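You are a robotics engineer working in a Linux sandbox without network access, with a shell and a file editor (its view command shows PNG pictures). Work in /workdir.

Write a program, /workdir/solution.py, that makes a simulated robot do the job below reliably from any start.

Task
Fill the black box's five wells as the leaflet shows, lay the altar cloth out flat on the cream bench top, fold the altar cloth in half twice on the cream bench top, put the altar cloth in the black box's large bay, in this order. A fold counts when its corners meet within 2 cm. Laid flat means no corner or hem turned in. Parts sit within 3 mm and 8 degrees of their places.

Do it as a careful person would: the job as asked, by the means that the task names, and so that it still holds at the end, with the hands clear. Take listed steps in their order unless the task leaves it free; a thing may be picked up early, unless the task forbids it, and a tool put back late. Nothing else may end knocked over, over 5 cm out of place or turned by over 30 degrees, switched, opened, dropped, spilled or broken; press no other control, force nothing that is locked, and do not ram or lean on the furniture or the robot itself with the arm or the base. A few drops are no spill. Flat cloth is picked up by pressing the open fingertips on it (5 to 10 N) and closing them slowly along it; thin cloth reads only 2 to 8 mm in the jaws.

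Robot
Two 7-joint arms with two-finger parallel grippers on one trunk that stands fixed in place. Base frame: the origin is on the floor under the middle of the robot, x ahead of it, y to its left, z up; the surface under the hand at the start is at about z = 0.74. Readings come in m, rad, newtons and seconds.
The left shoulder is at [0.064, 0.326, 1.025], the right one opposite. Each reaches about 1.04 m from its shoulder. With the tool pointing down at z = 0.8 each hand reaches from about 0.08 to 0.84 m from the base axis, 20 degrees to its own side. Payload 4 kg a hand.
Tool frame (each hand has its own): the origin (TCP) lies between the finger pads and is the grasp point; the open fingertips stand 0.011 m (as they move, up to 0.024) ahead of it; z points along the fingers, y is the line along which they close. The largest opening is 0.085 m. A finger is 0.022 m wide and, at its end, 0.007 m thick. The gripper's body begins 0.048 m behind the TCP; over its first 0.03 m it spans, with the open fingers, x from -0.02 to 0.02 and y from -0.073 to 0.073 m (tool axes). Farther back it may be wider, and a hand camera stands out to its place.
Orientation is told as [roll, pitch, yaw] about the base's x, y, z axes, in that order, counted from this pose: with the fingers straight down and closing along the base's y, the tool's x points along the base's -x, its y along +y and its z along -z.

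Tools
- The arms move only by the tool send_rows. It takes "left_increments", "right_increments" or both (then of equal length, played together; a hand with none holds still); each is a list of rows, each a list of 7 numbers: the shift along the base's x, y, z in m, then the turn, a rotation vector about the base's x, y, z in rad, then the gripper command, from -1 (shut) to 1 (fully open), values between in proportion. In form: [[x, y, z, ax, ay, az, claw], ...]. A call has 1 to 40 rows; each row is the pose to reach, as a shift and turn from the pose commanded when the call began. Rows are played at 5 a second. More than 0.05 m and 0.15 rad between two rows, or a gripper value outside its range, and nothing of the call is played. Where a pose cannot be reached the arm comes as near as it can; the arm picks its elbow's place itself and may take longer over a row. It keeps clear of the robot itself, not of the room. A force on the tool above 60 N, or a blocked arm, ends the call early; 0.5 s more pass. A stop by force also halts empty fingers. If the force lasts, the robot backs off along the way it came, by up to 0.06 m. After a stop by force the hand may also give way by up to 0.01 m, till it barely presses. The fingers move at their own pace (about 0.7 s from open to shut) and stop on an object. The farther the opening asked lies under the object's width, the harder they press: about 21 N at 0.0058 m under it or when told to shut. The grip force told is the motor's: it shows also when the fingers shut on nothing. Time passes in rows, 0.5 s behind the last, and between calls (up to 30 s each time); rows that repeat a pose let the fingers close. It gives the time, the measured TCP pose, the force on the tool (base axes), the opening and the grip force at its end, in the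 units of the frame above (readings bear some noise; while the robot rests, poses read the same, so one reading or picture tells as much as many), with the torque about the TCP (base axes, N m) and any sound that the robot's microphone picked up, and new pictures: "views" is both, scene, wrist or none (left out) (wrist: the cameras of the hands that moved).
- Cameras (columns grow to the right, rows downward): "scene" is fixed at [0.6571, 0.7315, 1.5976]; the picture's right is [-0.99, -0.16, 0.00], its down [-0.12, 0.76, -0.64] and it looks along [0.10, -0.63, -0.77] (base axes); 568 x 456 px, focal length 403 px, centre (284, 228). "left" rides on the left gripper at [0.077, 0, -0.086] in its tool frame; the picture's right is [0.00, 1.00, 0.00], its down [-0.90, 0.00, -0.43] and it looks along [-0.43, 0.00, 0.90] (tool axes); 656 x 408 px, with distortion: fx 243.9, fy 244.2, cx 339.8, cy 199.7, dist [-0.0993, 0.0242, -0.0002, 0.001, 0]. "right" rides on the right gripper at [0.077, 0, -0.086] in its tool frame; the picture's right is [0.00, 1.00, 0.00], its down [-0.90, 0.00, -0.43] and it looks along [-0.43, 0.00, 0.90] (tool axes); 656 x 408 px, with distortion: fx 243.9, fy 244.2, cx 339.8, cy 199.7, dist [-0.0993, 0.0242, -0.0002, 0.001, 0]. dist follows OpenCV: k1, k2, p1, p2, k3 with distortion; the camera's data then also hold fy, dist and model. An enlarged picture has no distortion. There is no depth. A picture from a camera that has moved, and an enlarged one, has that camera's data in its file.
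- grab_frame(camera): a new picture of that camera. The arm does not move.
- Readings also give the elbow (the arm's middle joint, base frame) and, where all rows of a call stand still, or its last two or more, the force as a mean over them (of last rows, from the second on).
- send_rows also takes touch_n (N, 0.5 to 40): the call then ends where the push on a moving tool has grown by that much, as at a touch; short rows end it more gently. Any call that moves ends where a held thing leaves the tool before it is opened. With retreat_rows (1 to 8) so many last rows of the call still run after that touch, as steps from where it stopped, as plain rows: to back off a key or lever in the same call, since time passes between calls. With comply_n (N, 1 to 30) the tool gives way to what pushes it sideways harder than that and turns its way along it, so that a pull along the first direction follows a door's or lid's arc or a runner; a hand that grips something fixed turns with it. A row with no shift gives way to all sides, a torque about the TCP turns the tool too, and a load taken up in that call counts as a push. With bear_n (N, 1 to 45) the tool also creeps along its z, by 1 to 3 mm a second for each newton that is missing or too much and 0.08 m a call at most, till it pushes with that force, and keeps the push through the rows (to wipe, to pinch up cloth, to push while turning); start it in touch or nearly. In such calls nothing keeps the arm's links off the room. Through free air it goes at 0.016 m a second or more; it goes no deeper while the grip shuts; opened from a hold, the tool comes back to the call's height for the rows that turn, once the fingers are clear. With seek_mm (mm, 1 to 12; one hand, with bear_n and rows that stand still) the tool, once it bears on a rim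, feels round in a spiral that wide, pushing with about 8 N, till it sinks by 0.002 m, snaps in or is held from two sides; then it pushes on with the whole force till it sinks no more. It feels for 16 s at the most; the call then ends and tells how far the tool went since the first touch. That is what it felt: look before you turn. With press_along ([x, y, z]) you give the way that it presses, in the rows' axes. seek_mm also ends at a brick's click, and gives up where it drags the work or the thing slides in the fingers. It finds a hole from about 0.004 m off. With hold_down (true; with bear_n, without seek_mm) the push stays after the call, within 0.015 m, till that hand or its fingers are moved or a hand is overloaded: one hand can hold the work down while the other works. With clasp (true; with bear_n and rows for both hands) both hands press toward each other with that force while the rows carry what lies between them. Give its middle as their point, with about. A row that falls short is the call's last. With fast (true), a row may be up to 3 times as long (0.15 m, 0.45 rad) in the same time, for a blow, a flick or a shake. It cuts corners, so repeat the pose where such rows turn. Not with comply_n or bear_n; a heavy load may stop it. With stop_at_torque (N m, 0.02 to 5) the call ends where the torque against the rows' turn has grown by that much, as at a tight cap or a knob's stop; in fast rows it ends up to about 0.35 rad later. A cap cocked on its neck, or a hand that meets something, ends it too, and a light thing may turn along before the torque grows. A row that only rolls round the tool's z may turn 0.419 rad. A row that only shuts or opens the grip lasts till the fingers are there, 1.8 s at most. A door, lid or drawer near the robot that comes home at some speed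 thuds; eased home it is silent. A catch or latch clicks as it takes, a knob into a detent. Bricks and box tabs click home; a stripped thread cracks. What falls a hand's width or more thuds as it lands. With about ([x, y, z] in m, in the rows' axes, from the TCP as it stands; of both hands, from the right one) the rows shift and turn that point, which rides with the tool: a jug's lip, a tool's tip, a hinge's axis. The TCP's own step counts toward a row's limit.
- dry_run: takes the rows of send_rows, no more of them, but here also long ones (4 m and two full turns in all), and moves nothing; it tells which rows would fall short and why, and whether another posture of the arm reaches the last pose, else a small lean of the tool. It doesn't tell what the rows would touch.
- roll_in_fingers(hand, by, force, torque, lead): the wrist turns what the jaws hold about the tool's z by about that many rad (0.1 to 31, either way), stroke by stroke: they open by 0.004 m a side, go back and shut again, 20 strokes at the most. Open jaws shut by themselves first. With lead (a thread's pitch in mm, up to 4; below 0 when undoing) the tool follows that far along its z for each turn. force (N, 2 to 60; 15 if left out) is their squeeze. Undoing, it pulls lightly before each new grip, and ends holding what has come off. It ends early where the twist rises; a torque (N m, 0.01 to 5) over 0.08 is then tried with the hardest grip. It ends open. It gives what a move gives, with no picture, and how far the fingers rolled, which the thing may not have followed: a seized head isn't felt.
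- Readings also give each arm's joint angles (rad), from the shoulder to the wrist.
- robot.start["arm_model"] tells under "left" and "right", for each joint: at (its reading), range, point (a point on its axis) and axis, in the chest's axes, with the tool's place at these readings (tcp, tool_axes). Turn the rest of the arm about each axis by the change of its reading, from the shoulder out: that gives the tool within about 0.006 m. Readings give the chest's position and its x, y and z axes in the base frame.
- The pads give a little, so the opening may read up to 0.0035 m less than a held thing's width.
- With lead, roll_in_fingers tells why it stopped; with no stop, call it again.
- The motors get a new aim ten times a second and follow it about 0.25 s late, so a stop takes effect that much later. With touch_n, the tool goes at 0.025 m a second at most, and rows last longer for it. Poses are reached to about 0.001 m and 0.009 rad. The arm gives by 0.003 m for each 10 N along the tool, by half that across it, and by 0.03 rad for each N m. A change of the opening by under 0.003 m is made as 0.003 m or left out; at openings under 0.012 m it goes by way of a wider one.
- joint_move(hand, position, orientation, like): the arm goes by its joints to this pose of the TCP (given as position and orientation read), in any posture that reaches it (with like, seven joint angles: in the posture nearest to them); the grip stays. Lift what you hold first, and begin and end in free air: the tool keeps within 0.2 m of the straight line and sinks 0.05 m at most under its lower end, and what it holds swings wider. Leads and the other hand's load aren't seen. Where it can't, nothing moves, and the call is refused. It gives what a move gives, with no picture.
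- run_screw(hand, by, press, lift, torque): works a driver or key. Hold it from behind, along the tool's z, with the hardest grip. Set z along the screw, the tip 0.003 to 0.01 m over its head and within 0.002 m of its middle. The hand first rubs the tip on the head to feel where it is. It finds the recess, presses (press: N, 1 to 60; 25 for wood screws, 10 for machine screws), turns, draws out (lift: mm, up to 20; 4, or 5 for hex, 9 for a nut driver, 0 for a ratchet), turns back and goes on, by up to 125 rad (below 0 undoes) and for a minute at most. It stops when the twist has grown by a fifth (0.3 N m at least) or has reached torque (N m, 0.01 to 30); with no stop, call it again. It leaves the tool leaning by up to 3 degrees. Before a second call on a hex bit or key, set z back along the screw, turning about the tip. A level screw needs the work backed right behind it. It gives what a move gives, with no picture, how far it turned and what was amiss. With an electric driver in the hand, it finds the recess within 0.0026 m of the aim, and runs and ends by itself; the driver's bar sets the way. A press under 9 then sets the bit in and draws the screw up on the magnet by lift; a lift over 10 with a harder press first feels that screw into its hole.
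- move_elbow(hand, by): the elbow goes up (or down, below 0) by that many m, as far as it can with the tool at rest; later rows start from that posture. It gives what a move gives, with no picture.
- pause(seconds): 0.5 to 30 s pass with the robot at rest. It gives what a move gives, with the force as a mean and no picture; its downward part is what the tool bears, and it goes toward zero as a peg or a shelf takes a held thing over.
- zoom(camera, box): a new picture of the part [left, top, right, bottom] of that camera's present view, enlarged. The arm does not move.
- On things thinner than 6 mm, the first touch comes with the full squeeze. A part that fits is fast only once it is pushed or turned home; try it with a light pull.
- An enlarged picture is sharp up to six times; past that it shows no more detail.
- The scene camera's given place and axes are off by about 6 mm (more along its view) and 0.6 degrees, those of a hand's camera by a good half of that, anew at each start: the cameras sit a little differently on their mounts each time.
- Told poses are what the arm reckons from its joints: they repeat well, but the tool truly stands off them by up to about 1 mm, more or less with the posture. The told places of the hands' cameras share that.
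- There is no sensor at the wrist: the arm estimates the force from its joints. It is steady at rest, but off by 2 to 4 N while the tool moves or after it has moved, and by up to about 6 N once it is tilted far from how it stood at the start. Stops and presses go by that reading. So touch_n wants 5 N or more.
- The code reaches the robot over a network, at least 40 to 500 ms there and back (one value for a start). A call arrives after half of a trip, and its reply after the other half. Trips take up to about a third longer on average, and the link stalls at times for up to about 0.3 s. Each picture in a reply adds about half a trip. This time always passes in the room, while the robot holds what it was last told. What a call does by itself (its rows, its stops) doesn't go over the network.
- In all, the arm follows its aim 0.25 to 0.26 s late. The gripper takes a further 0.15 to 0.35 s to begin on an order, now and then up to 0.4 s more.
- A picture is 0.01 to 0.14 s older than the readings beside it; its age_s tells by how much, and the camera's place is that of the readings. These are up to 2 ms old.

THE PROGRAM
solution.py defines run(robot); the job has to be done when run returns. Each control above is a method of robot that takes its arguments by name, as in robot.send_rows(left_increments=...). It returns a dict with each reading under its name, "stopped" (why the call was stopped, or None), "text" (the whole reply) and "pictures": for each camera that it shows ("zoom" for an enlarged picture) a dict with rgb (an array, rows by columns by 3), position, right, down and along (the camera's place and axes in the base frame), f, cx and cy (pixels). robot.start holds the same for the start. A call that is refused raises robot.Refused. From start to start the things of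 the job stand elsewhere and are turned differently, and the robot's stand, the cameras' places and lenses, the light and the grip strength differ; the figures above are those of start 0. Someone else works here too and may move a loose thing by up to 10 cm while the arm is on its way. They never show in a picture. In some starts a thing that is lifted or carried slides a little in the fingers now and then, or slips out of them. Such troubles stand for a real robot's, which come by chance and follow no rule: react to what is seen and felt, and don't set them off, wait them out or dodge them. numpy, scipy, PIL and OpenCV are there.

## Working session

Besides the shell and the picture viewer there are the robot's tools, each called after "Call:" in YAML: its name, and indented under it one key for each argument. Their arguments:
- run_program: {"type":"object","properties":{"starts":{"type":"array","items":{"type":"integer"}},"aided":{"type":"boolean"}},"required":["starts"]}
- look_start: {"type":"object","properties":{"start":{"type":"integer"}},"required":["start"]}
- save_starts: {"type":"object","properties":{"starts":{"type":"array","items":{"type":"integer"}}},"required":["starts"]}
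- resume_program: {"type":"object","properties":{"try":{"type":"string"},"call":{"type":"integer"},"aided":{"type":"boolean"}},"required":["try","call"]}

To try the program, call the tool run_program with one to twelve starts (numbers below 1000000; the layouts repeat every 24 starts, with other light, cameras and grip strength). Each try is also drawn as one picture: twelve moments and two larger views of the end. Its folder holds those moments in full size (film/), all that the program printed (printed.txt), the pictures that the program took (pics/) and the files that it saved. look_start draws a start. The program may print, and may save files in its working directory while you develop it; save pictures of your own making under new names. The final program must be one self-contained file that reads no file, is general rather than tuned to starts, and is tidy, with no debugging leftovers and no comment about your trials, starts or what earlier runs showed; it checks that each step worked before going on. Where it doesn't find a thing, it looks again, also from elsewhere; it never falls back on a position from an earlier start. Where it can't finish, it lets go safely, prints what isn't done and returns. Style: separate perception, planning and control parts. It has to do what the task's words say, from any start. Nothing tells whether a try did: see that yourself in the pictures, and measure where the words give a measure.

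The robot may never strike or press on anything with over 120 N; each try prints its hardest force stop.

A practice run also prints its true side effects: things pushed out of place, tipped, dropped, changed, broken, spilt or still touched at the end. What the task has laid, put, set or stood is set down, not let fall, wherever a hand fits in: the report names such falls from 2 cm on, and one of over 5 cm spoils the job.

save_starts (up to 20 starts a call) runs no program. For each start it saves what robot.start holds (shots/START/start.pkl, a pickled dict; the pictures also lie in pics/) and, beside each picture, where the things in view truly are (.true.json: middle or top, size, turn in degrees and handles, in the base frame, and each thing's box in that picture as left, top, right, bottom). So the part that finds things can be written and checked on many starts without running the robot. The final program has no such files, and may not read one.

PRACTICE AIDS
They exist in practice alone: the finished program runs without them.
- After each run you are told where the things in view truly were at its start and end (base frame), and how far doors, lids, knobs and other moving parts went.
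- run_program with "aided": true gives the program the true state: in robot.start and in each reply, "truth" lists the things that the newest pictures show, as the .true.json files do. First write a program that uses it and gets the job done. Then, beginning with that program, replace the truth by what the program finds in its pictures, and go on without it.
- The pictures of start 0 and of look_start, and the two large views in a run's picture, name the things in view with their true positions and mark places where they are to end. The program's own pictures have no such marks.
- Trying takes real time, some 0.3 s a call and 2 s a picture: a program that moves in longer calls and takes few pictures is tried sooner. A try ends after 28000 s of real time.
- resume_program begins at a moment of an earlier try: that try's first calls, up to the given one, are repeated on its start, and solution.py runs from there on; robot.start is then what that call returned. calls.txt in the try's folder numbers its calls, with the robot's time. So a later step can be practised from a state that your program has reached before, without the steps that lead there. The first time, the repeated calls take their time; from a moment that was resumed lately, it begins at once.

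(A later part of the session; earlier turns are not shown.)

```bash
cd /workdir && cat src/f2_plan_cloth.py
```

```text
# ======================================================================================
# Planning: the cloth
# ======================================================================================

TOUCH_Z = 0.765     # of the TCP when the fingertips stand on the bench
HELD_BELOW = 0.018  # from the TCP down to the pinched cloth
TIGHT, ROOMY = 0.004, 0.02  # reach to spare for a move to be made now, and for one that is only foreseen
OVER_CLOTH, ARMS_BERTH = 0.85, 0.04
CORNER_INSET, CORNER_LEAN, TAUT_SPAN = 0.035, 0.35, 0.245
WIPE_INSET, WIPE_BEYOND, WIPE_LEANS = 0.028, 0.008, (0.25, 0.38, 0.5, 0.65, 0.8)


@dataclass(frozen=True)
class Sweep:
    """How held cloth is lifted and laid down again."""
    lift: tuple       # the held line's shift toward the trailing side, and its height, before it travels
    waypoints: tuple  # its distance from where it ends, its height, the hands' tilt, and their further swing for reach
    lead: float       # the laid cloth reaches from this far before the held line
    trail: float      # to this far behind it
    width: float
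    border: float     # bench left free before it


# Just after the hem has met the bench the way down is shallow, so that the hem trails and is not turned under.
HANG = Sweep((0.0, 1.0), ((0.42, 1.2, 0.3, 1.1), (0.4, 1.165, 0.3, 1.1), (0.35, 1.14, 0.3, 1.1), (0.2, 0.99, 0.3, 0.8),
                          (0.05, 0.82, 0.15, 0.5), (0.0, 0.773, 0.0, 0.5)), 0.03, 0.39, 0.22, 0.05)
SPREAD = Sweep((0.0, 0.95), ((0.32, 1.075, 0.5, 1.0), (0.31, 1.05, 0.5, 1.0), (0.27, 1.033, 0.5, 1.0), (0.16, 0.925, 0.4, 0.8),
                             (0.05, 0.808, 0.15, 0.4), (0.0, 0.771, 0.0, 0.3)), 0.025, 0.291, 0.316, 0.025)
FIRST_FOLD = Sweep((0.0, 0.9), ((0.205, 0.93, 0.0, 0.5), (0.195, 0.908, 0.0, 0.5), (0.15, 0.893, 0.0, 0.5), (0.108, 0.858, 0.0, 0.4),
                                (0.045, 0.798, 0.0, 0.3), (0.0, 0.772, 0.0, 0.2)), 0.016, 0.142, 0.316, 0.02)


@dataclass(frozen=True)
class Flap:
    """A part of a stack that is slid out over the bench's edge, to be taken by its faces."""
    ends: tuple    # choices of the corners round the flap, with those opposite
    length: float  # of the cloth between the jaws
    play: float    # it may overhang by this much more


SHORT_END = Flap((([3, 0], [2, 1]), ([2, 1], [3, 0])), 0.019, 0.007)
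OPEN_CORNER = Flap((([0], [2]),), 0.036, 0.009)
EDGE_TILT, EDGE_OPEN, EDGE_GAP, EDGE_DIP = 1.0, 0.07, 0.004, 0.043
FLAP_FALL = 0.033  # how far beyond the fingertips the held end comes to lie
SLIDE_LAG, SLIDE_LAG_TURN = 0.003, 0.03  # of a stack behind the fingertips that slide it
HALF_Z, QUARTER_Z = BENCH_Z + 0.005, BENCH_Z + 0.008


@dataclass
class Carry:
    """One hand's poses for taking a flap, lifting it, laying it down and drawing away with this opening;
    and where the cloth then lies."""
    hand: str
    grip: list
    lift: list
    lay: list
    leave: list
    opening: float
    patch: np.ndarray


def tipped(way, angle):
    """The turn that swings downward fingers toward this bearing."""
    return turn(-angle * heading(way + PI / 2))


def by_tips(point, way, tilt, side, opening=0.0):
    """The pose with the lower fingertip at the point. The fingers tilt toward `way` and close in that upright plane."""
    axes = tipped(way, tilt) @ tool(way + side * PI / 2)
    across = np.cos(tilt) * heading(way) + np.sin(tilt) * UP
    return point + opening / 2 * across - (0.024 - 1.6 * opening ** 2) * axes[:, 2], axes


def tips_route(hand, stations, side, margin, **limits):
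    """The poses for these stations (point, way, least tilt, greatest tilt), or None if one is out of reach."""
    route = [next((pose for pose in (by_tips(point, way, tilt, side) for tilt in np.arange(least, most + 0.01, 0.05))
                   if spare_reach(hand, *pose, **limits) > margin), None) for point, way, least, most in stations]
    return route if all(route) else None


def hands_apart(poses, berth=0.015):
    """Whether the two arms with their hands and cameras keep this far from each other, uncrossed."""
    if len(poses) < 2:
        return True
    balls = []
    for hand in HANDS:
        at, axes = poses[hand]
        wrist = at - WRIST_TO_TCP * axes[:, 2]
        elbow = wrist - FOREARM * forearm_way(wrist - SHOULDER[hand])
        balls.append(np.vstack([np.linspace(wrist, elbow, 6), np.linspace(elbow, SHOULDER[hand], 7)[1:3],
                                at - np.outer((0.05, 0.12, 0.18, 0.24), axes[:, 2]), at + axes @ CAMERA_SEAT]))
    radii = np.array([0.053] * 8 + [0.04, 0.042, 0.048, 0.048, 0.03])
    gaps = np.linalg.norm(balls[0][:, None] - balls[1], axis=-1) - radii[:, None] - radii
    return gaps.min() > berth and balls[0][0, 1] > balls[1][0, 1] - 0.04


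@dataclass
class Pinch:
    """Where the fingers gather a ridge of cloth, the bearing of the ridge on the camera's side and the lean along it."""
    point: np.ndarray
    facing: float
    lean: float

    def pose(self, z=TOUCH_Z):
        return at_height(self.point, z), tool(self.facing, self.lean)


def pinches_along(hand, point, ridge, leans, margin):
    """The pinches in reach whose fingers lean along the ridge by these angles; the camera stays on the upper side."""
    options = [Pinch(point, wrap(ridge + flip), lean * np.cos(flip)) for lean in leans for flip in (0.0, PI)]
    return [pinch for pinch in options if pinch.lean > -0.2 and reaches(hand, *pinch.pose(), margin)]


@dataclass
class Hold:
    """The pinches {hand: Pinch} that hold the cloth, and a frame on their line that heads the way it is to trail."""
    pinches: dict
    line: Frame

    def poses(self, line, z, tilt, slack, margin):
        """The hands' poses with the held line brought to `line` at this height, or None."""
        poses = {}
        for hand, pinch in self.pinches.items():
            point = line.point(*self.line.local(pinch.point), z - HELD_BELOW)
            held = -HELD_BELOW * pinch.pose()[1][2]
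            axes = tipped(line.yaw, tilt) @ tool(pinch.facing + line.yaw - self.line.yaw, pinch.lean)
            swings = (tipped(bearing(point - SHOULDER[hand]), swing) @ axes for swing in np.arange(0, slack + 0.01, 0.1))
            poses[hand] = next(((point - swung @ held, swung) for swung in swings
                                if spare_reach(hand, point - swung @ held, swung) > margin), None)
            if not poses[hand]:
                return None
        return poses if hands_apart(poses) else None

    def route(self, goal, sweep, margin):
        """The hands' poses from the lift on until the cloth is laid with its held line on `goal`, or None."""
        back, top, tilt, slack = sweep.waypoints[0]
        swing, lifted = wrap(goal.yaw - self.line.yaw), self.line.point(sweep.lift[0], 0, 0)
        stations = [(Frame((1 - share) * lifted + share * goal.point(back, 0, 0), self.line.yaw + share * swing),
                     top if share else sweep.lift[1], share * tilt, slack)
                    for share in np.linspace(0, 1, 3 + int(abs(swing) / 0.45))[:-1]]
        stations += [(Frame(goal.point(back, 0, 0), goal.yaw), *rest) for back, *rest in sweep.waypoints]
        route = []
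        for station in reversed(stations):
            route.insert(0, self.poses(*station, margin))
            if not route[0]:
                return None
        return route


def footprint(goal, sweep, trail=None):
    """The laid cloth's corners, counter-clockwise from the left end of the held side."""
    lead, trail, half = -sweep.lead, trail or sweep.trail, sweep.width / 2
    return np.array([goal.point(*corner, goal.origin[2]) for corner in ((lead, half), (lead, -half), (trail, -half), (trail, half))])


class Layout:
    """Plans where on the bench the cloth is worked, so that each later step stays in reach."""

    def __init__(self, bench, box, box_hand, usual, berth=ARMS_BERTH):
        """With `usual`, only the leans of the hands that suit each step best are tried."""
        self.bench, self.box, self.box_hand, self.usual, self.berth = bench, box, box_hand, usual, berth
        self.places, self.foreseen = {}, {}

    def leans(self, best, others):
        return best if self.usual else best + others

    def side_by_side(self, poses):
        """Whether both hands can come down to these poses together."""
        return all(hands_apart({hand: (at_height(at, z), axes) for hand, (at, axes) in poses.items()}, self.berth)
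                   for z in (TOUCH_Z, OVER_CLOTH))

    def is_free(self, quad, border=0.01, gap=0.04):
        """Whether the four-sided patch lies on the bench's front half, this far from its edge and from the box."""
        rim = np.vstack([np.linspace(a, b, 8) for a, b in zip(quad, np.roll(quad, 1, 0))])
        wells = np.array([well_of(self.box, part) for part in PARTS])
        aheads = self.bench.local(rim)[:, 0]
        return (border < aheads.min() and aheads.max() < 0.38 and box_clearance(self.box, rim).min() > gap
                and np.linalg.norm(rim[:, None] - wells, axis=-1).min() > 0.11)

    def is_clear(self, point):
        """Whether fingertips can press here: on the bench beside the box, or well inside its bay."""
        return (0.012 < self.bench.local(point)[0] < 0.38 and box_clearance(self.box, point) > 0.05
                or np.abs(self.box.local(point)).max() < BAY_HALF - 0.055)

    def goals(self, sweep):
        """Free places for the held line, those first that lie near the robot with the cloth trailing away from it."""
        if sweep not in self.places:
            options, depth = [], sweep.lead + sweep.trail
            for quarter, ahead, left in itertools.product(range(4), (0.0, 0.035, 0.08), np.arange(-0.6, 0.61, 0.03)):
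                way = self.bench.yaw + quarter * PI / 2
                middle = self.bench.point(sweep.border + ahead + (sweep.width if quarter % 2 else depth) / 2, left, BENCH_Z)
                goal = Frame(middle + (sweep.lead - depth / 2) * heading(way), way)
                if self.is_free(footprint(goal, sweep, max(sweep.trail, sweep.waypoints[1][0]))):
                    options.append((abs(middle[1]) + 2 * ahead + 0.2 * abs(wrap(way)), goal))
            self.places[sweep] = [goal for _, goal in sorted(options, key=lambda option: option[0])]
        return self.places[sweep]

    def allows(self, step, quad):
        """Whether a later step could be planned, with reach to spare, for cloth that lies on this patch."""
        key = step, quad.round(3).tobytes()
        if key not in self.foreseen:
            self.foreseen[key] = bool(step(self, quad, ROOMY))
        return self.foreseen[key]

    def lay(self, hold, sweep, margin, then=None):
        """A goal and the route that lays the held cloth there, such that the step `then` can follow; or None."""
        if hold.poses(hold.line, sweep.lift[1], 0.0, sweep.waypoints[0][3], margin):
            for goal in self.goals(sweep):
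                route = hold.route(goal, sweep, margin)
                if route and (not then or self.allows(then, footprint(goal, sweep))):
                    return goal, route
        return None

    def landing(self, point):
        """Places where hanging cloth can be set down, the nearest to this point first."""
        spots = self.bench.grid([0.1], np.arange(-0.5, 0.51, 0.03), BENCH_Z)[0]
        return sorted(spots, key=lambda spot: span(spot, point) + (box_clearance(self.box, spot) < 0.18))

    # ---- spreading

    def corner_pinches(self, hand, corner):
        point = corner.point + CORNER_INSET * heading(corner.inward)
        return [pinch for askew in (0.0, 0.5, -0.5) if self.is_clear(point) for pinch in
                pinches_along(hand, point, corner.inward + askew, (CORNER_LEAN, 0.1, 0.6, -0.35, -0.6), TIGHT)]

    @staticmethod
    def squared(pinches, corners, width):
        """The hold on two corners, counter-clockwise {hand: Corner}, as it is once their edge is this wide."""
        first, second = (pinches[hand].point for hand in corners)
        line, square = Frame((first + second) / 2, bearing(second - first) + PI / 2), {}
        for (hand, corner), side in zip(corners.items(), (1, -1)):
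            flipped = np.cos(pinches[hand].facing - corner.inward) < 0
            square[hand] = Pinch(line.point(0, side * width / 2, 0), line.yaw - side * PI / 4 + PI * flipped,
                                 0.0 if flipped else CORNER_LEAN)
        return Hold(square, line)

    def spread(self, first, second):
        """Which hand takes which of two neighbouring corners, and how: ({hand: Corner}, {hand: Pinch}) or None."""
        for hands in sorted(itertools.permutations(HANDS), key=lambda hands: (second.point - first.point)[1] * OUTWARD[hands[0]]):
            corners = dict(zip(hands, (first, second)))
            for pair in itertools.product(*(self.corner_pinches(hand, corners[hand])[:4] for hand in hands)):
                pinches = dict(zip(hands, pair))
                hold = self.squared(pinches, corners, TAUT_SPAN)
                if (self.side_by_side({hand: pinch.pose() for hand, pinch in pinches.items()})
                        and all(turns_freely(hand, pinches[hand], hold.pinches[hand]) for hand in hands)
                        and hold.poses(hold.line, 0.86, 0.0, 0.6, TIGHT) and self.lay_flat(hold)):
                    return corners, pinches
        return None

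    def choose_pair(self, outline, attempt):
        """The most promising spread. Later attempts draw lots between close ones, so that none repeats for ever."""
        corners, lots = [corner for corner in outline.corners() if corner.merit > 0.5], np.random.default_rng(attempt)
        pairs = [(first, second) for first, second in zip(corners, corners[1:] + corners[:1])
                 if 0.19 < span(first.point, second.point) < CLOTH_SIDE + 0.015 and outline.area > 0.4 * CLOTH_SIDE ** 2]
        pairs.sort(key=lambda pair: -pair[0].merit - pair[1].merit - 0.1 * attempt * lots.random()
                   - 0.2 * np.sin(self.bench.yaw - bearing(pair[1].point - pair[0].point)))
        return next(filter(None, itertools.starmap(self.spread, pairs)), None)

    def choose_one(self, outline, attempt):
        """The hold on a corner, or failing that on any clear place, with the goal and route that lay the cloth out."""
        lots = np.random.default_rng(attempt)
        corners = sorted(outline.corners(), key=lambda corner: -corner.merit - 0.1 * attempt * lots.random())
        inside = [Corner(outline.middle + share * (point - outline.middle), bearing(outline.middle - point), 0.0)
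                  for share in (0.3, 0.7) for point in outline.points[::30]]
        for corner in corners + inside:
            for hand in sorted(HANDS, key=lambda hand: span(corner.point, SHOULDER[hand])):
                for pinch in self.corner_pinches(hand, corner)[:1]:
                    hold = Hold({hand: pinch}, Frame(pinch.point, corner.inward))
                    plan = self.lay(hold, HANG, TIGHT)
                    if plan:
                        return hold, *plan
        return None

    def wipe(self, hand, corner, goal, least_lean=0.0):
        """The poses that slide the corner under the fingertips until it lies like the goal, or None."""
        ends = [end.point + WIPE_INSET * heading(end.inward) for end in (corner, goal)]
        swing, poses = np.clip(wrap(goal.inward - corner.inward), -1.2, 1.2), []
        for share in np.linspace(0, 1, 4):
            at = at_height((1 - share) * ends[0] + share * ends[1], TOUCH_Z)
            away, facing = bearing(at - SHOULDER[hand]), bearing(ends[0] - SHOULDER[hand]) + (share - 0.5) * swing
            leaning = (tipped(away, lean) @ tool(facing) for lean in WIPE_LEANS if lean >= least_lean and self.is_clear(at))
            poses.append(next(((at, axes) for axes in leaning if reaches(hand, at, axes, TIGHT)), None))
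        return poses if all(poses) else None

    def wipes(self, moves):
        """Hands for the first of these moves (corner, goal) that one can make, and for a second along with it."""
        alone = [(hand, move) for move in moves for hand in sorted(HANDS, key=lambda hand: span(move[1].point, SHOULDER[hand]))
                 if self.wipe(hand, *move)]
        if not alone:
            return None
        hand, first = alone[0]
        leans = sorted(itertools.product((0.0, 0.5, 0.8), repeat=2), key=sum)
        for second in (move for move in moves if move is not first):
            orders = sorted(itertools.permutations(HANDS), key=lambda hands: (second[1].point - first[1].point)[1] * OUTWARD[hands[0]])
            for least, hands in itertools.product(leans, orders):
                wipes = {hand: self.wipe(hand, *move, lean) for hand, move, lean in zip(hands, (first, second), least)}
                if all(wipes.values()) and all(self.side_by_side(dict(zip(wipes, poses))) for poses in zip(*wipes.values())):
                    return wipes
        return {hand: self.wipe(hand, *first)}

    def draw_out(self, outline):
        """The wipe that draws a plain, outlying corner of the heap along the bench, to the side where there is room."""
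        left = self.bench.local(outline.middle)[1]
        side = np.sign(self.bench.local(self.box.origin)[1] + 0.45 - left)
        outlying = [(corner.merit + 5 * out, corner) for corner in outline.corners()
                    for out in [side * (self.bench.local(corner.point)[1] - left)] if out > 0.03 and corner.merit > 0.6]
        for (_, corner), length in itertools.product(sorted(outlying, key=lambda option: -option[0]), (0.3, 0.25, 0.2)):
            goal = self.bench.point(0.16, left + side * length, BENCH_Z)
            wipes = self.wipes([(corner, Corner(goal, bearing(outline.middle - goal), 1.0))])
            if wipes:
                return wipes
        return None

    def square_up(self, outline):
        """The wipes that bring two corners onto a square that can be folded: those that lie far off, or else
        the two opposite ones that most need drawing apart."""
        corners = outline.four_corners()
        if not corners:
            return None
        points = np.array([corner.point for corner in corners])
        near = self.bench.local(points.mean(0))[1]
        for left in sorted(np.arange(-0.6, 0.61, 0.015), key=lambda left: abs(left - near)):
            square = footprint(Frame(self.bench.point(SPREAD.border + SPREAD.lead, left, BENCH_Z), self.bench.yaw), SPREAD)
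            if self.is_free(square) and self.allows(Layout.first_fold, square):
                square = in_order_of(points, square)
                outward = (square - square.mean(0)) / span(square[0], square.mean(0))
                ways = np.linalg.norm(square - points, axis=1)
                gains = ((square - points) * outward).sum(1) + 0.3 * ways
                order = np.argsort(-ways if np.sort(ways)[-2] > 0.1 else -gains - 100 * (gains + np.roll(gains, 2)))
                return self.wipes([(corners[k], Corner(square[k] + WIPE_BEYOND * outward[k], bearing(-outward[k]), 1.0))
                                   for k in order])
        return None

    def lay_flat(self, hold):
        return self.lay(hold, SPREAD, TIGHT, Layout.first_fold)

    # ---- folding

    def holds_across(self, ends, insets, leans, shift, margin):
        """The two-hand holds on the line between these ends; each hand's leans count inward. The half that comes
        to lie on top takes the shorter way round the crease, so the line is shifted toward it."""
        way = bearing(ends[1] - ends[0])
        orders = sorted(itertools.permutations(HANDS), key=lambda hands: np.sin(way) * OUTWARD[hands[0]])
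        for hands, trailing in itertools.product(orders, (way + PI / 2, way - PI / 2)):
            line = np.array(ends) + shift * heading(trailing)
            options = [pinches_along(hand, end + inset * heading(inward), inward, choice, margin)[:2]
                       for hand, end, inset, inward, choice in zip(hands, line, insets, (way, way + PI), leans)]
            for pair in itertools.product(*options):
                if self.side_by_side({hand: pinch.pose() for hand, pinch in zip(hands, pair)}):
                    yield Hold(dict(zip(hands, pair)), Frame(line.mean(0), trailing))

    def first_fold(self, quad, margin):
        """The hold, goal and route that fold the flat cloth, or None."""
        middles, leans = (quad + np.roll(quad, -1, 0)) / 2, self.leans((0.35, 0.5), (0.15, -0.1, -0.35))
        holds = [hold for k in (0, 1) for hold in self.holds_across(middles[k::2], (0.026, 0.026), (leans, leans), 0.003, margin)]
        for hold in sorted(holds, key=lambda hold: -np.cos(hold.line.yaw - self.bench.yaw)):
            plan = self.lay(hold, FIRST_FOLD, margin, Layout.slide_half)
            if plan:
                return hold, *plan
        return None

    def slide(self, quad, middle, swing, margin):
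        """The hand and poses that slide the stack under the fingertips to this place and turn it so far; or None."""
        start, left = quad.mean(0), self.bench.local(middle)[1]
        pivots = [(start + middle) / 2] * int(abs(swing) < 0.3)
        pivots += [self.bench.point(span(quad[0], start), left + shift, BENCH_Z) for shift in (0, 0.04, -0.04, 0.08, -0.08)]
        shares = np.r_[0, np.linspace(0.15, 1, 1 + int(abs(swing) / 0.4)), 1] * (swing + SLIDE_LAG_TURN * np.tanh(10 * swing))
        for leans, pivot in itertools.product(((0.0,), (0.0, 0.15, -0.15, 0.3, -0.3, 0.45)), pivots):
            points = [start, *[pivot] * (len(shares) - 2), middle + SLIDE_LAG * unit(at_height(middle - pivot, 0) + 1e-9)]
            if not all(self.is_free(moved(quad, *station), -0.06, 0.02) for station in list(zip(points, shares))[1:]):
                continue
            for hand, aside in itertools.product(sorted(HANDS, key=lambda hand: span(pivot, SHOULDER[hand])), (0, 0.5, -0.5)):
                facing = bearing(pivot - SHOULDER[hand]) - 0.25 * OUTWARD[hand] - swing / 2 + aside
                poses = [next((pose for pose in (pressing(point, facing + share, lean) for lean in leans)
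                               if reaches(hand, *pose, margin)), None) for point, share in zip(points, shares)]
                if all(poses):
                    return hand, poses
        return None

    def slide_out(self, quad, flap, then, margin, best=0):
        """The slide that makes the flap overhang, if possible its end `best`, where the step `then` can follow;
        and the patch after it. Or None."""
        options, here = [], self.bench.local(quad.mean(0))[1]
        for (end, (near, far)), left in itertools.product(enumerate(flap.ends), np.r_[here, np.arange(-0.6, 0.61, 0.03)]):
            near, far = quad[near].mean(0), quad[far].mean(0)
            swing = wrap(self.bench.yaw - bearing(far - near))
            middle = self.bench.point(span(near, far) / 2 - flap.length - EDGE_GAP, left, BENCH_Z)
            options.append((abs(left - here) + 2 * (end != best), middle, swing))
        for _, middle, swing in sorted(options, key=lambda option: option[0]):
            patch = moved(quad, middle, swing)
            slide = self.is_free(patch, -0.06) and then(self, patch, margin + 0.008) and self.slide(quad, middle, swing, margin)
            if slide:
                return *slide, patch
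        return None

    def slide_half(self, quad, margin, best=0):
        return self.slide_out(quad, SHORT_END, Layout.second_fold, margin, best)

    def slide_quarter(self, quad, margin):
        return self.slide_out(quad, OPEN_CORNER, Layout.stow, margin)

    def lip(self, quad, flap):
        """If the flap overhangs as it should: a frame where the fingertips meet on it, and the corners opposite."""
        near, far = min(flap.ends, key=lambda ends: self.bench.local(quad[ends[0]].mean(0))[0])
        end, way = quad[near].mean(0), bearing(quad[far].mean(0) - quad[near].mean(0))
        depth = -self.bench.local(end)[0] - EDGE_GAP
        if abs(wrap(way - self.bench.yaw)) > 0.12 or not -0.006 < depth - flap.length < flap.play:
            return None, far
        return Frame(at_height(end + min(depth, flap.length) * heading(way), BENCH_Z + 0.002), way), far

    @staticmethod
    def edge_grip(hand, lip, side, margin):
        """The poses that bring the lower finger in under the flap, raise it and shut the jaws; or None."""
        grip = [by_tips(lip.point(ahead, 0, lip.origin[2] + rise), lip.yaw, EDGE_TILT, side, opening)
                for ahead, rise, opening in ((-0.035, 0.02, EDGE_OPEN), (-0.035, -EDGE_DIP, EDGE_OPEN),
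                                             (0, -EDGE_DIP, EDGE_OPEN), (0, 0, EDGE_OPEN), (0, 0.003, 0.0))]
        return grip if all(spare_reach(hand, *pose) > margin for pose in grip) else None

    def second_fold(self, quad, margin):
        """The carry that lays the half's overhanging end on its other one, or None. The crease joins the first two corners."""
        lip, far = self.lip(quad, SHORT_END)
        if not lip:
            return None
        end = lip.local(quad[far].mean(0))[0]
        arm = CLOTH_SIDE / 2 - FLAP_FALL
        stations = [(lip.point(end - CLOTH_SIDE / 2 + ahead * arm, 0, HALF_Z + rise * arm), lip.yaw, tilt, tilt + 0.25)
                    for ahead, rise, tilt in ((-0.63, 0.68, 0.7), (0, 1.05, 0.3), (0.63, 0.65, 0.25), (1, 0.115, 0.25))]
        creased = (quad[[1, 3]] + quad[[0, 2]]) / 2
        patch = np.array([quad[3], quad[0], *creased] if 3 in far else [quad[2], *creased[::-1], quad[1]])
        for hand in sorted(HANDS, key=lambda hand: span(lip.origin, SHOULDER[hand])):
            side = -OUTWARD[hand]
            grip, route = self.edge_grip(hand, lip, side, margin), tips_route(hand, stations, side, margin + 0.03)
            if grip and route:
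                at, axes = route[-1]
                leave = [(at + ahead * heading(lip.yaw) + rise * UP, axes) for ahead, rise in ((0.02, 0.008), (0.03, 0.05))]
                return Carry(hand, grip, route[:2], route[2:], leave, 0.04, patch + (QUARTER_Z - patch[0, 2]) * UP)
        return None

    def stow(self, quad, margin):
        """The carry that takes the quarter by its first corner, where all layers end, and trails it across the bay
        toward the wells; or None."""
        hand, (lip, _) = self.box_hand, self.lip(quad, OPEN_CORNER)
        if not lip:
            return None
        side = max((1, -1), key=lambda side: np.cos(self.box.yaw + side * 0.75 * PI - self.bench.yaw))
        bay = Frame(self.box.origin, self.box.yaw + side * 0.75 * PI)
        stations = [(lip.point(0.05, 0, 0.847), lip.yaw, 0.75, 0.9), (lip.point(0.11, 0, 0.98), lip.yaw, 0.45, 0.8)]
        stations += [(bay.point(ahead, 0, z), bay.yaw, tilt, tilt + slack) for ahead, z, tilt, slack in (
            (0.07, 0.98, 0.45, 0.45), (0.1, 0.93, 0.45, 0.45), (0.084, 0.908, 0.45, 0.4), (0.036, 0.86, 0.45, 0.3),
            (-0.012, 0.806, 0.4, 0.2), (-0.053, 0.764, 0.3, 0.1))]
        grip, route = self.edge_grip(hand, lip, side, margin), tips_route(hand, stations, side, margin, most_twist=2.95)
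        if not (grip and route):
            return None
        leave = [(route[-1][0] + rise * UP, route[-1][1]) for rise in (0.008, 0.07)]
        patch = moved(quad + 0.005 * UP, bay.origin, bay.yaw - lip.yaw)
        return Carry(hand, grip, route[:3], route[3:], leave, 0.025, patch)


def pressing(point, facing, lean):
    """The pose whose wide open fingertips stand on either side of the point."""
    return at_height(point - 0.017 * np.sin(lean) * heading(facing), TOUCH_Z), tool(facing, lean)


def turns_freely(hand, before, after):
    """Whether the wrist gets from one pinch's facing to the other's the short way round."""
    return abs(free_facing(hand, *before.pose(), before.facing) - free_facing(hand, *after.pose(), after.facing)) < PI
```

```bash
cd /workdir && cat src/a_head.py src/b_reach.py src/c_control.py src/g_eyes.py src/z_dev.py
```

```text
"""Altar kit: fill the five wells, lay the cloth flat, fold it twice and put it in the bay."""
import functools
import itertools
from dataclasses import dataclass

import cv2
import numpy as np
from scipy.optimize import least_squares
from scipy.spatial.transform import Rotation

PI = np.pi
UP = np.array([0.0, 0.0, 1.0])
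HANDS = ("left", "right")
BENCH_Z = 0.74
FULL_OPEN = 0.085


class Failed(Exception):
    """A step cannot be finished."""


# ======================================================================================
# Geometry
# ======================================================================================

def turn(vector):
    return cv2.Rodrigues(np.array(vector, float))[0]


def heading(angle):
    return np.array([np.cos(angle), np.sin(angle), 0.0])


def bearing(vector):
    return float(np.arctan2(vector[1], vector[0]))


def wrap(angle, period=2 * PI):
    return (angle + period / 2) % period - period / 2


def unit(vector):
    return np.asarray(vector, float) / np.linalg.norm(vector)


def at_height(point, z):
    return np.array([point[0], point[1], z])


def span(a, b):
    """Horizontal distance."""
    return float(np.hypot(a[0] - b[0], a[1] - b[1]))


@dataclass
class Frame:
    """A level frame: a point, and the bearing of its first axis."""
    origin: np.ndarray
    yaw: float

    def point(self, ahead, left, z):
        return at_height(self.origin + ahead * heading(self.yaw) + left * heading(self.yaw + PI / 2), z)

    def local(self, points):
        """(ahead, left) of these points."""
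        return (np.asarray(points) - self.origin) @ np.column_stack([heading(self.yaw), heading(self.yaw + PI / 2)])

    def grid(self, aheads, lefts, z):
        return (at_height(self.origin, z) + np.asarray(aheads)[:, None, None] * heading(self.yaw)
                + np.asarray(lefts)[None, :, None] * heading(self.yaw + PI / 2))


TOOL_DOWN = np.diag([-1.0, 1.0, -1.0])


def tool(facing, lean=0.0, side=0.0):
    """Tool axes with the camera on the side `facing`. The fingers swing from straight down
    toward that side by `lean`, and then about the level facing axis toward its left by `side`."""
    return turn(UP * facing) @ turn([side, 0, 0]) @ turn([0, -lean, 0]) @ turn(UP * PI) @ TOOL_DOWN


def swing_and_facing(axes):
    """Split tool axes into the least swing from straight down and the facing before it."""
    normal = np.array([axes[1, 2], -axes[0, 2], 0.0])
    size = np.linalg.norm(normal)
    swing = normal / size * np.arctan2(size, -axes[2, 2]) if size > 1e-9 else np.zeros(3)
    return swing, bearing(turn(-swing) @ axes[:, 0])


# ======================================================================================
# Planning: reach
# ======================================================================================

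SHOULDER = {"left": np.array([0.06, 0.33, 1.025]), "right": np.array([0.06, -0.33, 1.025])}
OUTWARD = {"left": 1.0, "right": -1.0}
WRIST_TO_TCP, UPPER_ARM, FOREARM = 0.3095, 0.42, 0.314
CAMERA_SEAT = np.array([0.077, 0.0, -0.086])
PLUMB_LEAN = 0.445  # the lean at which a hand's camera looks straight down


def nearer_hand(point):
    return min(HANDS, key=lambda hand: span(point, SHOULDER[hand]))


def rest_pose(hand):
    return SHOULDER[hand] + [0.38, 0.1 * OUTWARD[hand], 0.0], tool(0.0, 0.2)


def wrist_offset(hand, at, axes):
    return at - WRIST_TO_TCP * axes[:, 2] - SHOULDER[hand]


def forearm_bearing(hand, at, axes):
    return bearing(wrist_offset(hand, at, axes) + 0.05 * heading(0.0)) - 0.25 * OUTWARD[hand]


def free_facing(hand, at, axes, facing):
    """The same facing, counted within the last joint's range."""
    middle = forearm_bearing(hand, at, axes)
    return middle + wrap(facing - middle)


def forearm_way(wrist):
    """The forearm's direction, elbow up, with the wrist at this offset from the shoulder."""
    length, level = np.linalg.norm(wrist), np.hypot(wrist[0], wrist[1])
    dip = np.arccos(np.clip((length ** 2 + FOREARM ** 2 - UPPER_ARM ** 2) / (2 * length * FOREARM), -1, 1))
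    slope = np.arctan2(wrist[2], level) - dip
    return np.array([wrist[0] / level * np.cos(slope), wrist[1] / level * np.cos(slope), np.sin(slope)])


def spare_reach(hand, at, axes, most_twist=2.6):
    """The room in metres that the pose leaves to the arm's nearest limit; below 0 it is out of reach."""
    wrist = wrist_offset(hand, at, axes)
    length = np.linalg.norm(wrist)
    if length > UPPER_ARM + FOREARM:
        return UPPER_ARM + FOREARM - 0.004 - length
    bend = np.arccos(np.clip(forearm_way(wrist) @ axes[:, 2], -1, 1))
    twist = abs(wrap(swing_and_facing(axes)[1] - forearm_bearing(hand, at, axes)))
    return min(UPPER_ARM + FOREARM - 0.004 - length, length - 0.27, 0.2 * (2.0 - bend), 0.2 * (most_twist - twist))


def easy_posture(hand, at):
    inward = -OUTWARD[hand] * bearing(at - SHOULDER[hand])
    return [inward - 0.4, 0.6, -0.6, 1.4, 0.3, 1.5, -0.4]


def viewpoint(hand, target, distance, facings, leans=(PLUMB_LEAN, 0.6, 0.75, 0.9, 1.05, 1.2), ahead=0.0):
    """The first pose in reach whose camera has the target at this distance, `ahead` rad above its axis."""
    for lean, facing in itertools.product(leans, facings):
        axes = tool(facing, lean)
        slant = lean - PLUMB_LEAN + ahead
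        camera = target + distance * (np.cos(slant) * UP - np.sin(slant) * heading(facing))
        at = camera - axes @ CAMERA_SEAT
        if spare_reach(hand, at, axes) > 0.005:
            return at, axes
    return None


# ======================================================================================
# Control: the arms
# ======================================================================================


@dataclass
class Step:
    """A waypoint of one hand. What is None stays as it is."""
    at: object = None
    axes: object = None
    opening: object = None
    rows: int = 1


class Arms:
    """Moves the hands through absolute poses and keeps the latest readings."""

    def __init__(self, robot):
        self.robot = robot
        self.reading = robot.start
        self.asked = {hand: FULL_OPEN if self.opening(hand) > 0.08 else 0.0 if self.opening(hand) < 0.01
                      else self.opening(hand) for hand in HANDS}

    def place(self, hand):
        return np.array(self.reading[hand + "_position"], float)

    def axes(self, hand):
        return Rotation.from_euler("xyz", self.reading[hand + "_orientation"]).as_matrix() @ TOOL_DOWN

    def opening(self, hand):
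        return self.reading[hand + "_opening"]

    def force(self, hand):
        return np.array(self.reading[hand + "_contact_force"], float)

    def poses(self, paths, speed=0.048, spin=0.14):
        """One pose for each row and hand. The hands pass their waypoints together, and each
        wrist turns the way that stays clear of its last joint's end."""
        now, poses = {}, {hand: [] for hand in paths}
        for hand in paths:
            swing, facing = swing_and_facing(self.axes(hand))
            now[hand] = np.r_[self.place(hand), swing, free_facing(hand, self.place(hand), self.axes(hand), facing),
                              self.asked[hand]]
        for steps in itertools.zip_longest(*paths.values(), fillvalue=Step()):
            goal, count = {}, 1
            for hand, step in zip(paths, steps):
                new = now[hand].copy()
                if step.at is not None:
                    new[:3] = step.at
                if step.axes is not None:
                    new[3:6], facing = swing_and_facing(step.axes)
                    new[6] = free_facing(hand, new[:3], step.axes, facing)
                if step.opening is not None:
                    new[7] = step.opening
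                change = new - now[hand]
                angle = np.linalg.norm(change[3:6] + UP * change[6]) * (1 + 0.4 * np.linalg.norm(new[3:6]))
                count = max(count, step.rows, int(np.ceil(np.linalg.norm(change[:3]) / speed - 1e-6)),
                            int(np.ceil(angle / spin - 1e-6)))
                goal[hand] = new
            for hand in paths:
                for state in np.linspace(now[hand], goal[hand], count + 1)[1:]:
                    poses[hand].append((state[:3], turn(state[3:6]) @ tool(state[6]), state[7]))
            now = goal
        return poses

    @staticmethod
    def _rows(poses, place, axes):
        return [[*map(float, at - place), *map(float, Rotation.from_matrix(to @ axes.T).as_rotvec()),
                 float(np.clip(2 * opening / FULL_OPEN - 1, -1, 1))] for at, to, opening in poses]

    def move(self, paths, speed=0.048, spin=0.14, **options):
        """Play the waypoints {hand: [Step]}. True if nothing stopped the call or fell short."""
        poses = self.poses(paths, speed, spin)
        base = {hand: (self.place(hand), self.axes(hand)) for hand in paths}
        total = len(next(iter(poses.values())))
        for first in range(0, total, 40):
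            part = {hand: poses[hand][first:first + 40] for hand in paths}
            rows = {hand + "_increments": self._rows(part[hand], *base[hand]) for hand in paths}
            self.reading = self.robot.send_rows(**rows, **options)
            if self.reading["stopped"] or "out of reach" in self.reading["text"]:
                "changed by as much" in (self.reading["stopped"] or "") or log("stop", self.reading["stopped"], [l for l in self.reading["text"].split("\n") if "reach" in l])  # DEV
                return False
            for hand in paths:
                base[hand], self.asked[hand] = part[hand][-1][:2], part[hand][-1][2]
        return True

    def could(self, paths):
        """Whether the robot reckons that it could play these waypoints, with its arms clear of each other."""
        poses = self.poses(paths)
        rows = {hand + "_increments": self._rows(poses[hand][:40], self.place(hand), self.axes(hand)) for hand in paths}
        return "fall short" not in self.robot.dry_run(**rows)["text"]

    def go(self, hand, *steps, **options):
        return self.move({hand: list(steps)}, **options)

    def travel(self, hand, at, axes, height, opening=None):
        """Go to the pose by way of this height, or higher where either end lies higher."""
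        here, steps = self.place(hand), []
        if here[2] < height - 0.005:
            steps.append(Step(at_height(here, height)))
        steps.append(Step(at_height(at, max(at[2], height)), axes, opening))
        if at[2] < height:
            steps.append(Step(at))
        return self.go(hand, *steps)

    def settle(self, hand, at, axes):
        """Take out what is left between the measured pose and the wanted one."""
        for _ in range(2):
            slant = np.linalg.norm(Rotation.from_matrix(axes @ self.axes(hand).T).as_rotvec())
            if np.linalg.norm(self.place(hand) - at) > 0.0004 or slant > 0.006:
                self.go(hand, Step(at, axes))

    def reset_posture(self, hand, at, axes):
        """Go by the joints into the elbow-up posture with the wrist mid-range."""
        angles = Rotation.from_matrix(axes @ TOOL_DOWN).as_euler("xyz")
        self.reading = self.robot.joint_move(hand=hand, position=list(map(float, at)),
                                             orientation=list(map(float, angles)), like=easy_posture(hand, at))

    def wait(self, seconds):
        self.reading = self.robot.pause(seconds=seconds)


class Eyes:
    """Takes pictures with the hands' cameras and keeps what is known about these."""

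    def __init__(self, robot, arms):
        self.robot, self.arms = robot, arms
        self.mount = {hand: np.zeros(6) for hand in HANDS}
        self.lens = {hand: robot.start["pictures"][hand] for hand in HANDS}
        self.white = {hand: bench_colour(self.lens[hand]["rgb"]) for hand in HANDS}
        self.seat = {}
        for hand in HANDS:
            view, axes = View(self.lens[hand]), arms.axes(hand)
            self.seat[hand] = axes.T @ (view.origin - arms.place(hand)), axes.T @ view.axes

    def view(self, hand, picture):
        return View(picture, self.mount[hand], self.white[hand])

    def expected(self, hand):
        """The camera as it stands now, without a new picture."""
        shift, axes = (self.arms.axes(hand) @ part for part in self.seat[hand])
        return self.view(hand, {**self.lens[hand], "position": self.arms.place(hand) + shift,
                                "right": axes[:, 0], "down": axes[:, 1], "along": axes[:, 2]})

    def look(self, hand, rebalance=False):
        """A new picture. With `rebalance` the bench top in it sets the camera's white."""
        picture = self.robot.grab_frame(camera=hand)["pictures"][hand]
        if rebalance:
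            self.white[hand] = bench_colour(picture["rgb"])
        return self.view(hand, picture)

    def close_up(self, hand, points, margin):
        """An enlarged picture that holds these points with a margin in metres round them."""
        camera = self.expected(hand)
        points = np.reshape(points, (-1, 3))
        pixels, margin = camera.project(points), margin / camera.pixel_size(points.mean(0))
        low, high = pixels.min(0) - margin, pixels.max(0) + margin
        half = min(max(np.max((high - low) / camera.size), 1 / 6), 1) * camera.size / 2
        middle = np.clip((low + high) / 2, half, camera.size - half)
        box = [int(v) for v in (*(middle - half), *(middle + half))]
        return self.view(hand, self.robot.zoom(camera=hand, box=box)["pictures"]["zoom"])
import time as _time, pickle as _pickle
_T0=_time.time(); _ARMS=[None]; CAP=[1e9]
def log(*a):
    t=_ARMS[0].reading['time_s'] if _ARMS[0] else 0
    if t>CAP[0]: CAP[0]=1e9; 1/0
    print('[%5.1f]'%t,*[np.round(x,4).tolist() if isinstance(x,(np.ndarray,float)) else x for x in a],flush=True)
def tr(A,name='altar cloth'):
    return {t['name']:t for t in A.reading.get('truth',[])}.get(name)
def show(A,tag=''):
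    t=tr(A)
    if not t: log(tag,'no cloth truth'); return
    c=np.array(t['own_corners']); g=[(i,j,np.linalg.norm(c[i]-c[j])) for i in range(4) for j in range(i+1,4)]
    log(tag,'open',t['lies_open'],'top',t['top_z'],' '.join('(%.0f %.0f %.0f)'%tuple(1000*(p-[0,0,0.74])) for p in c),' '.join('%.0f'%(1000*d) for i,j,d in g)); return c
def tell(A,part,pose=None,facing=0):
    t=tr(A,part.name)
    if not t: return ''
    if pose is None: return 'TRUE %s tilt %s yaw %s z %s'%(t['centre'],t.get('tilt'),t['yaw'],t['foot_top_z'])
    return 'TRUE d %s dz %.4f tilt %s'%(Frame(pose.foot,facing).local(np.array(t['centre'])).round(4).tolist(),t['foot_top_z'][0]-pose.foot[2],t.get('tilt'))
def boot(robot):
    r=robot.pause(seconds=0.5); g=lambda h:1.0 if r[h+'_opening']>0.08 else -1.0 if r[h+'_opening']<0.01 else r[h+'_opening']/0.0425-1
    robot.start=robot.send_rows(left_increments=[[0,0,0,0,0,0,g('left')]],right_increments=[[0,0,0,0,0,0,g('right')]],views='wrist')
    A=Arms(robot); _ARMS[0]=A; E=Eyes(robot,A); t=tr(A,'cream bench top'); yaw=wrap(np.radians(t['yaw']),PI)
    top=np.array(t.get('top',t.get('centre'))); return A,E,Frame(heading(yaw)*(top@heading(yaw)-0.36),yaw)
DEBUG=False; STOP=0
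def boot2(robot,lead=None):
    A,E,bench=boot(robot); W=Wells(A,E,bench); W.seated=set(PARTS); W.prepare()
    return A,E,W,Cloth(A,E,W)
MOUNTS={(0.387,-0.71):[0.0012, 0.0003, 0.0062, 0.0046, -0.0007, 0.0026],(0.712,-0.288):[0.0014, -0.001, 0.0042, -0.0014, 0.0027, 0.0001],(0.767,-0.223):[0.0012, -0.007, -0.0011, 0.0017, -0.0012, -0.0046],(0.77,-0.38):[0.0026, -0.0038, -0.0004, 0.002, -0.0033, -0.0024],(0.735,-0.328):[0.0013, -0.0021, 0.0021, -0.0013, 0.0015, -0.0004],(0.76,-0.366):[-0.0001, -0.0035, -0.0022, -0.0052, 0.0018, 0.0039],(0.75,-0.336):[-0.001, 0.0022, 0.001, 0.0015, 0.0031, 0.002]}
def boot3(robot):
    A,E,bench=boot(robot); W=Wells(A,E,bench); W.seated=set(PARTS)
    T={t['name']:t for t in robot.grab_frame(camera='scene')['truth']}; bx=T['altar kit box']; by=np.radians(bx['yaw'])
    W.box=Frame(at_height(np.array(bx['centre'])-0.026*heading(by),0.745),by)
    E.mount['right']=np.array(MOUNTS[min(MOUNTS,key=lambda k:span(k,bx['centre']))])
    C=Cloth(A,E,W); C.place=np.array(T['altar cloth']['centre']); return A,E,W,C
```

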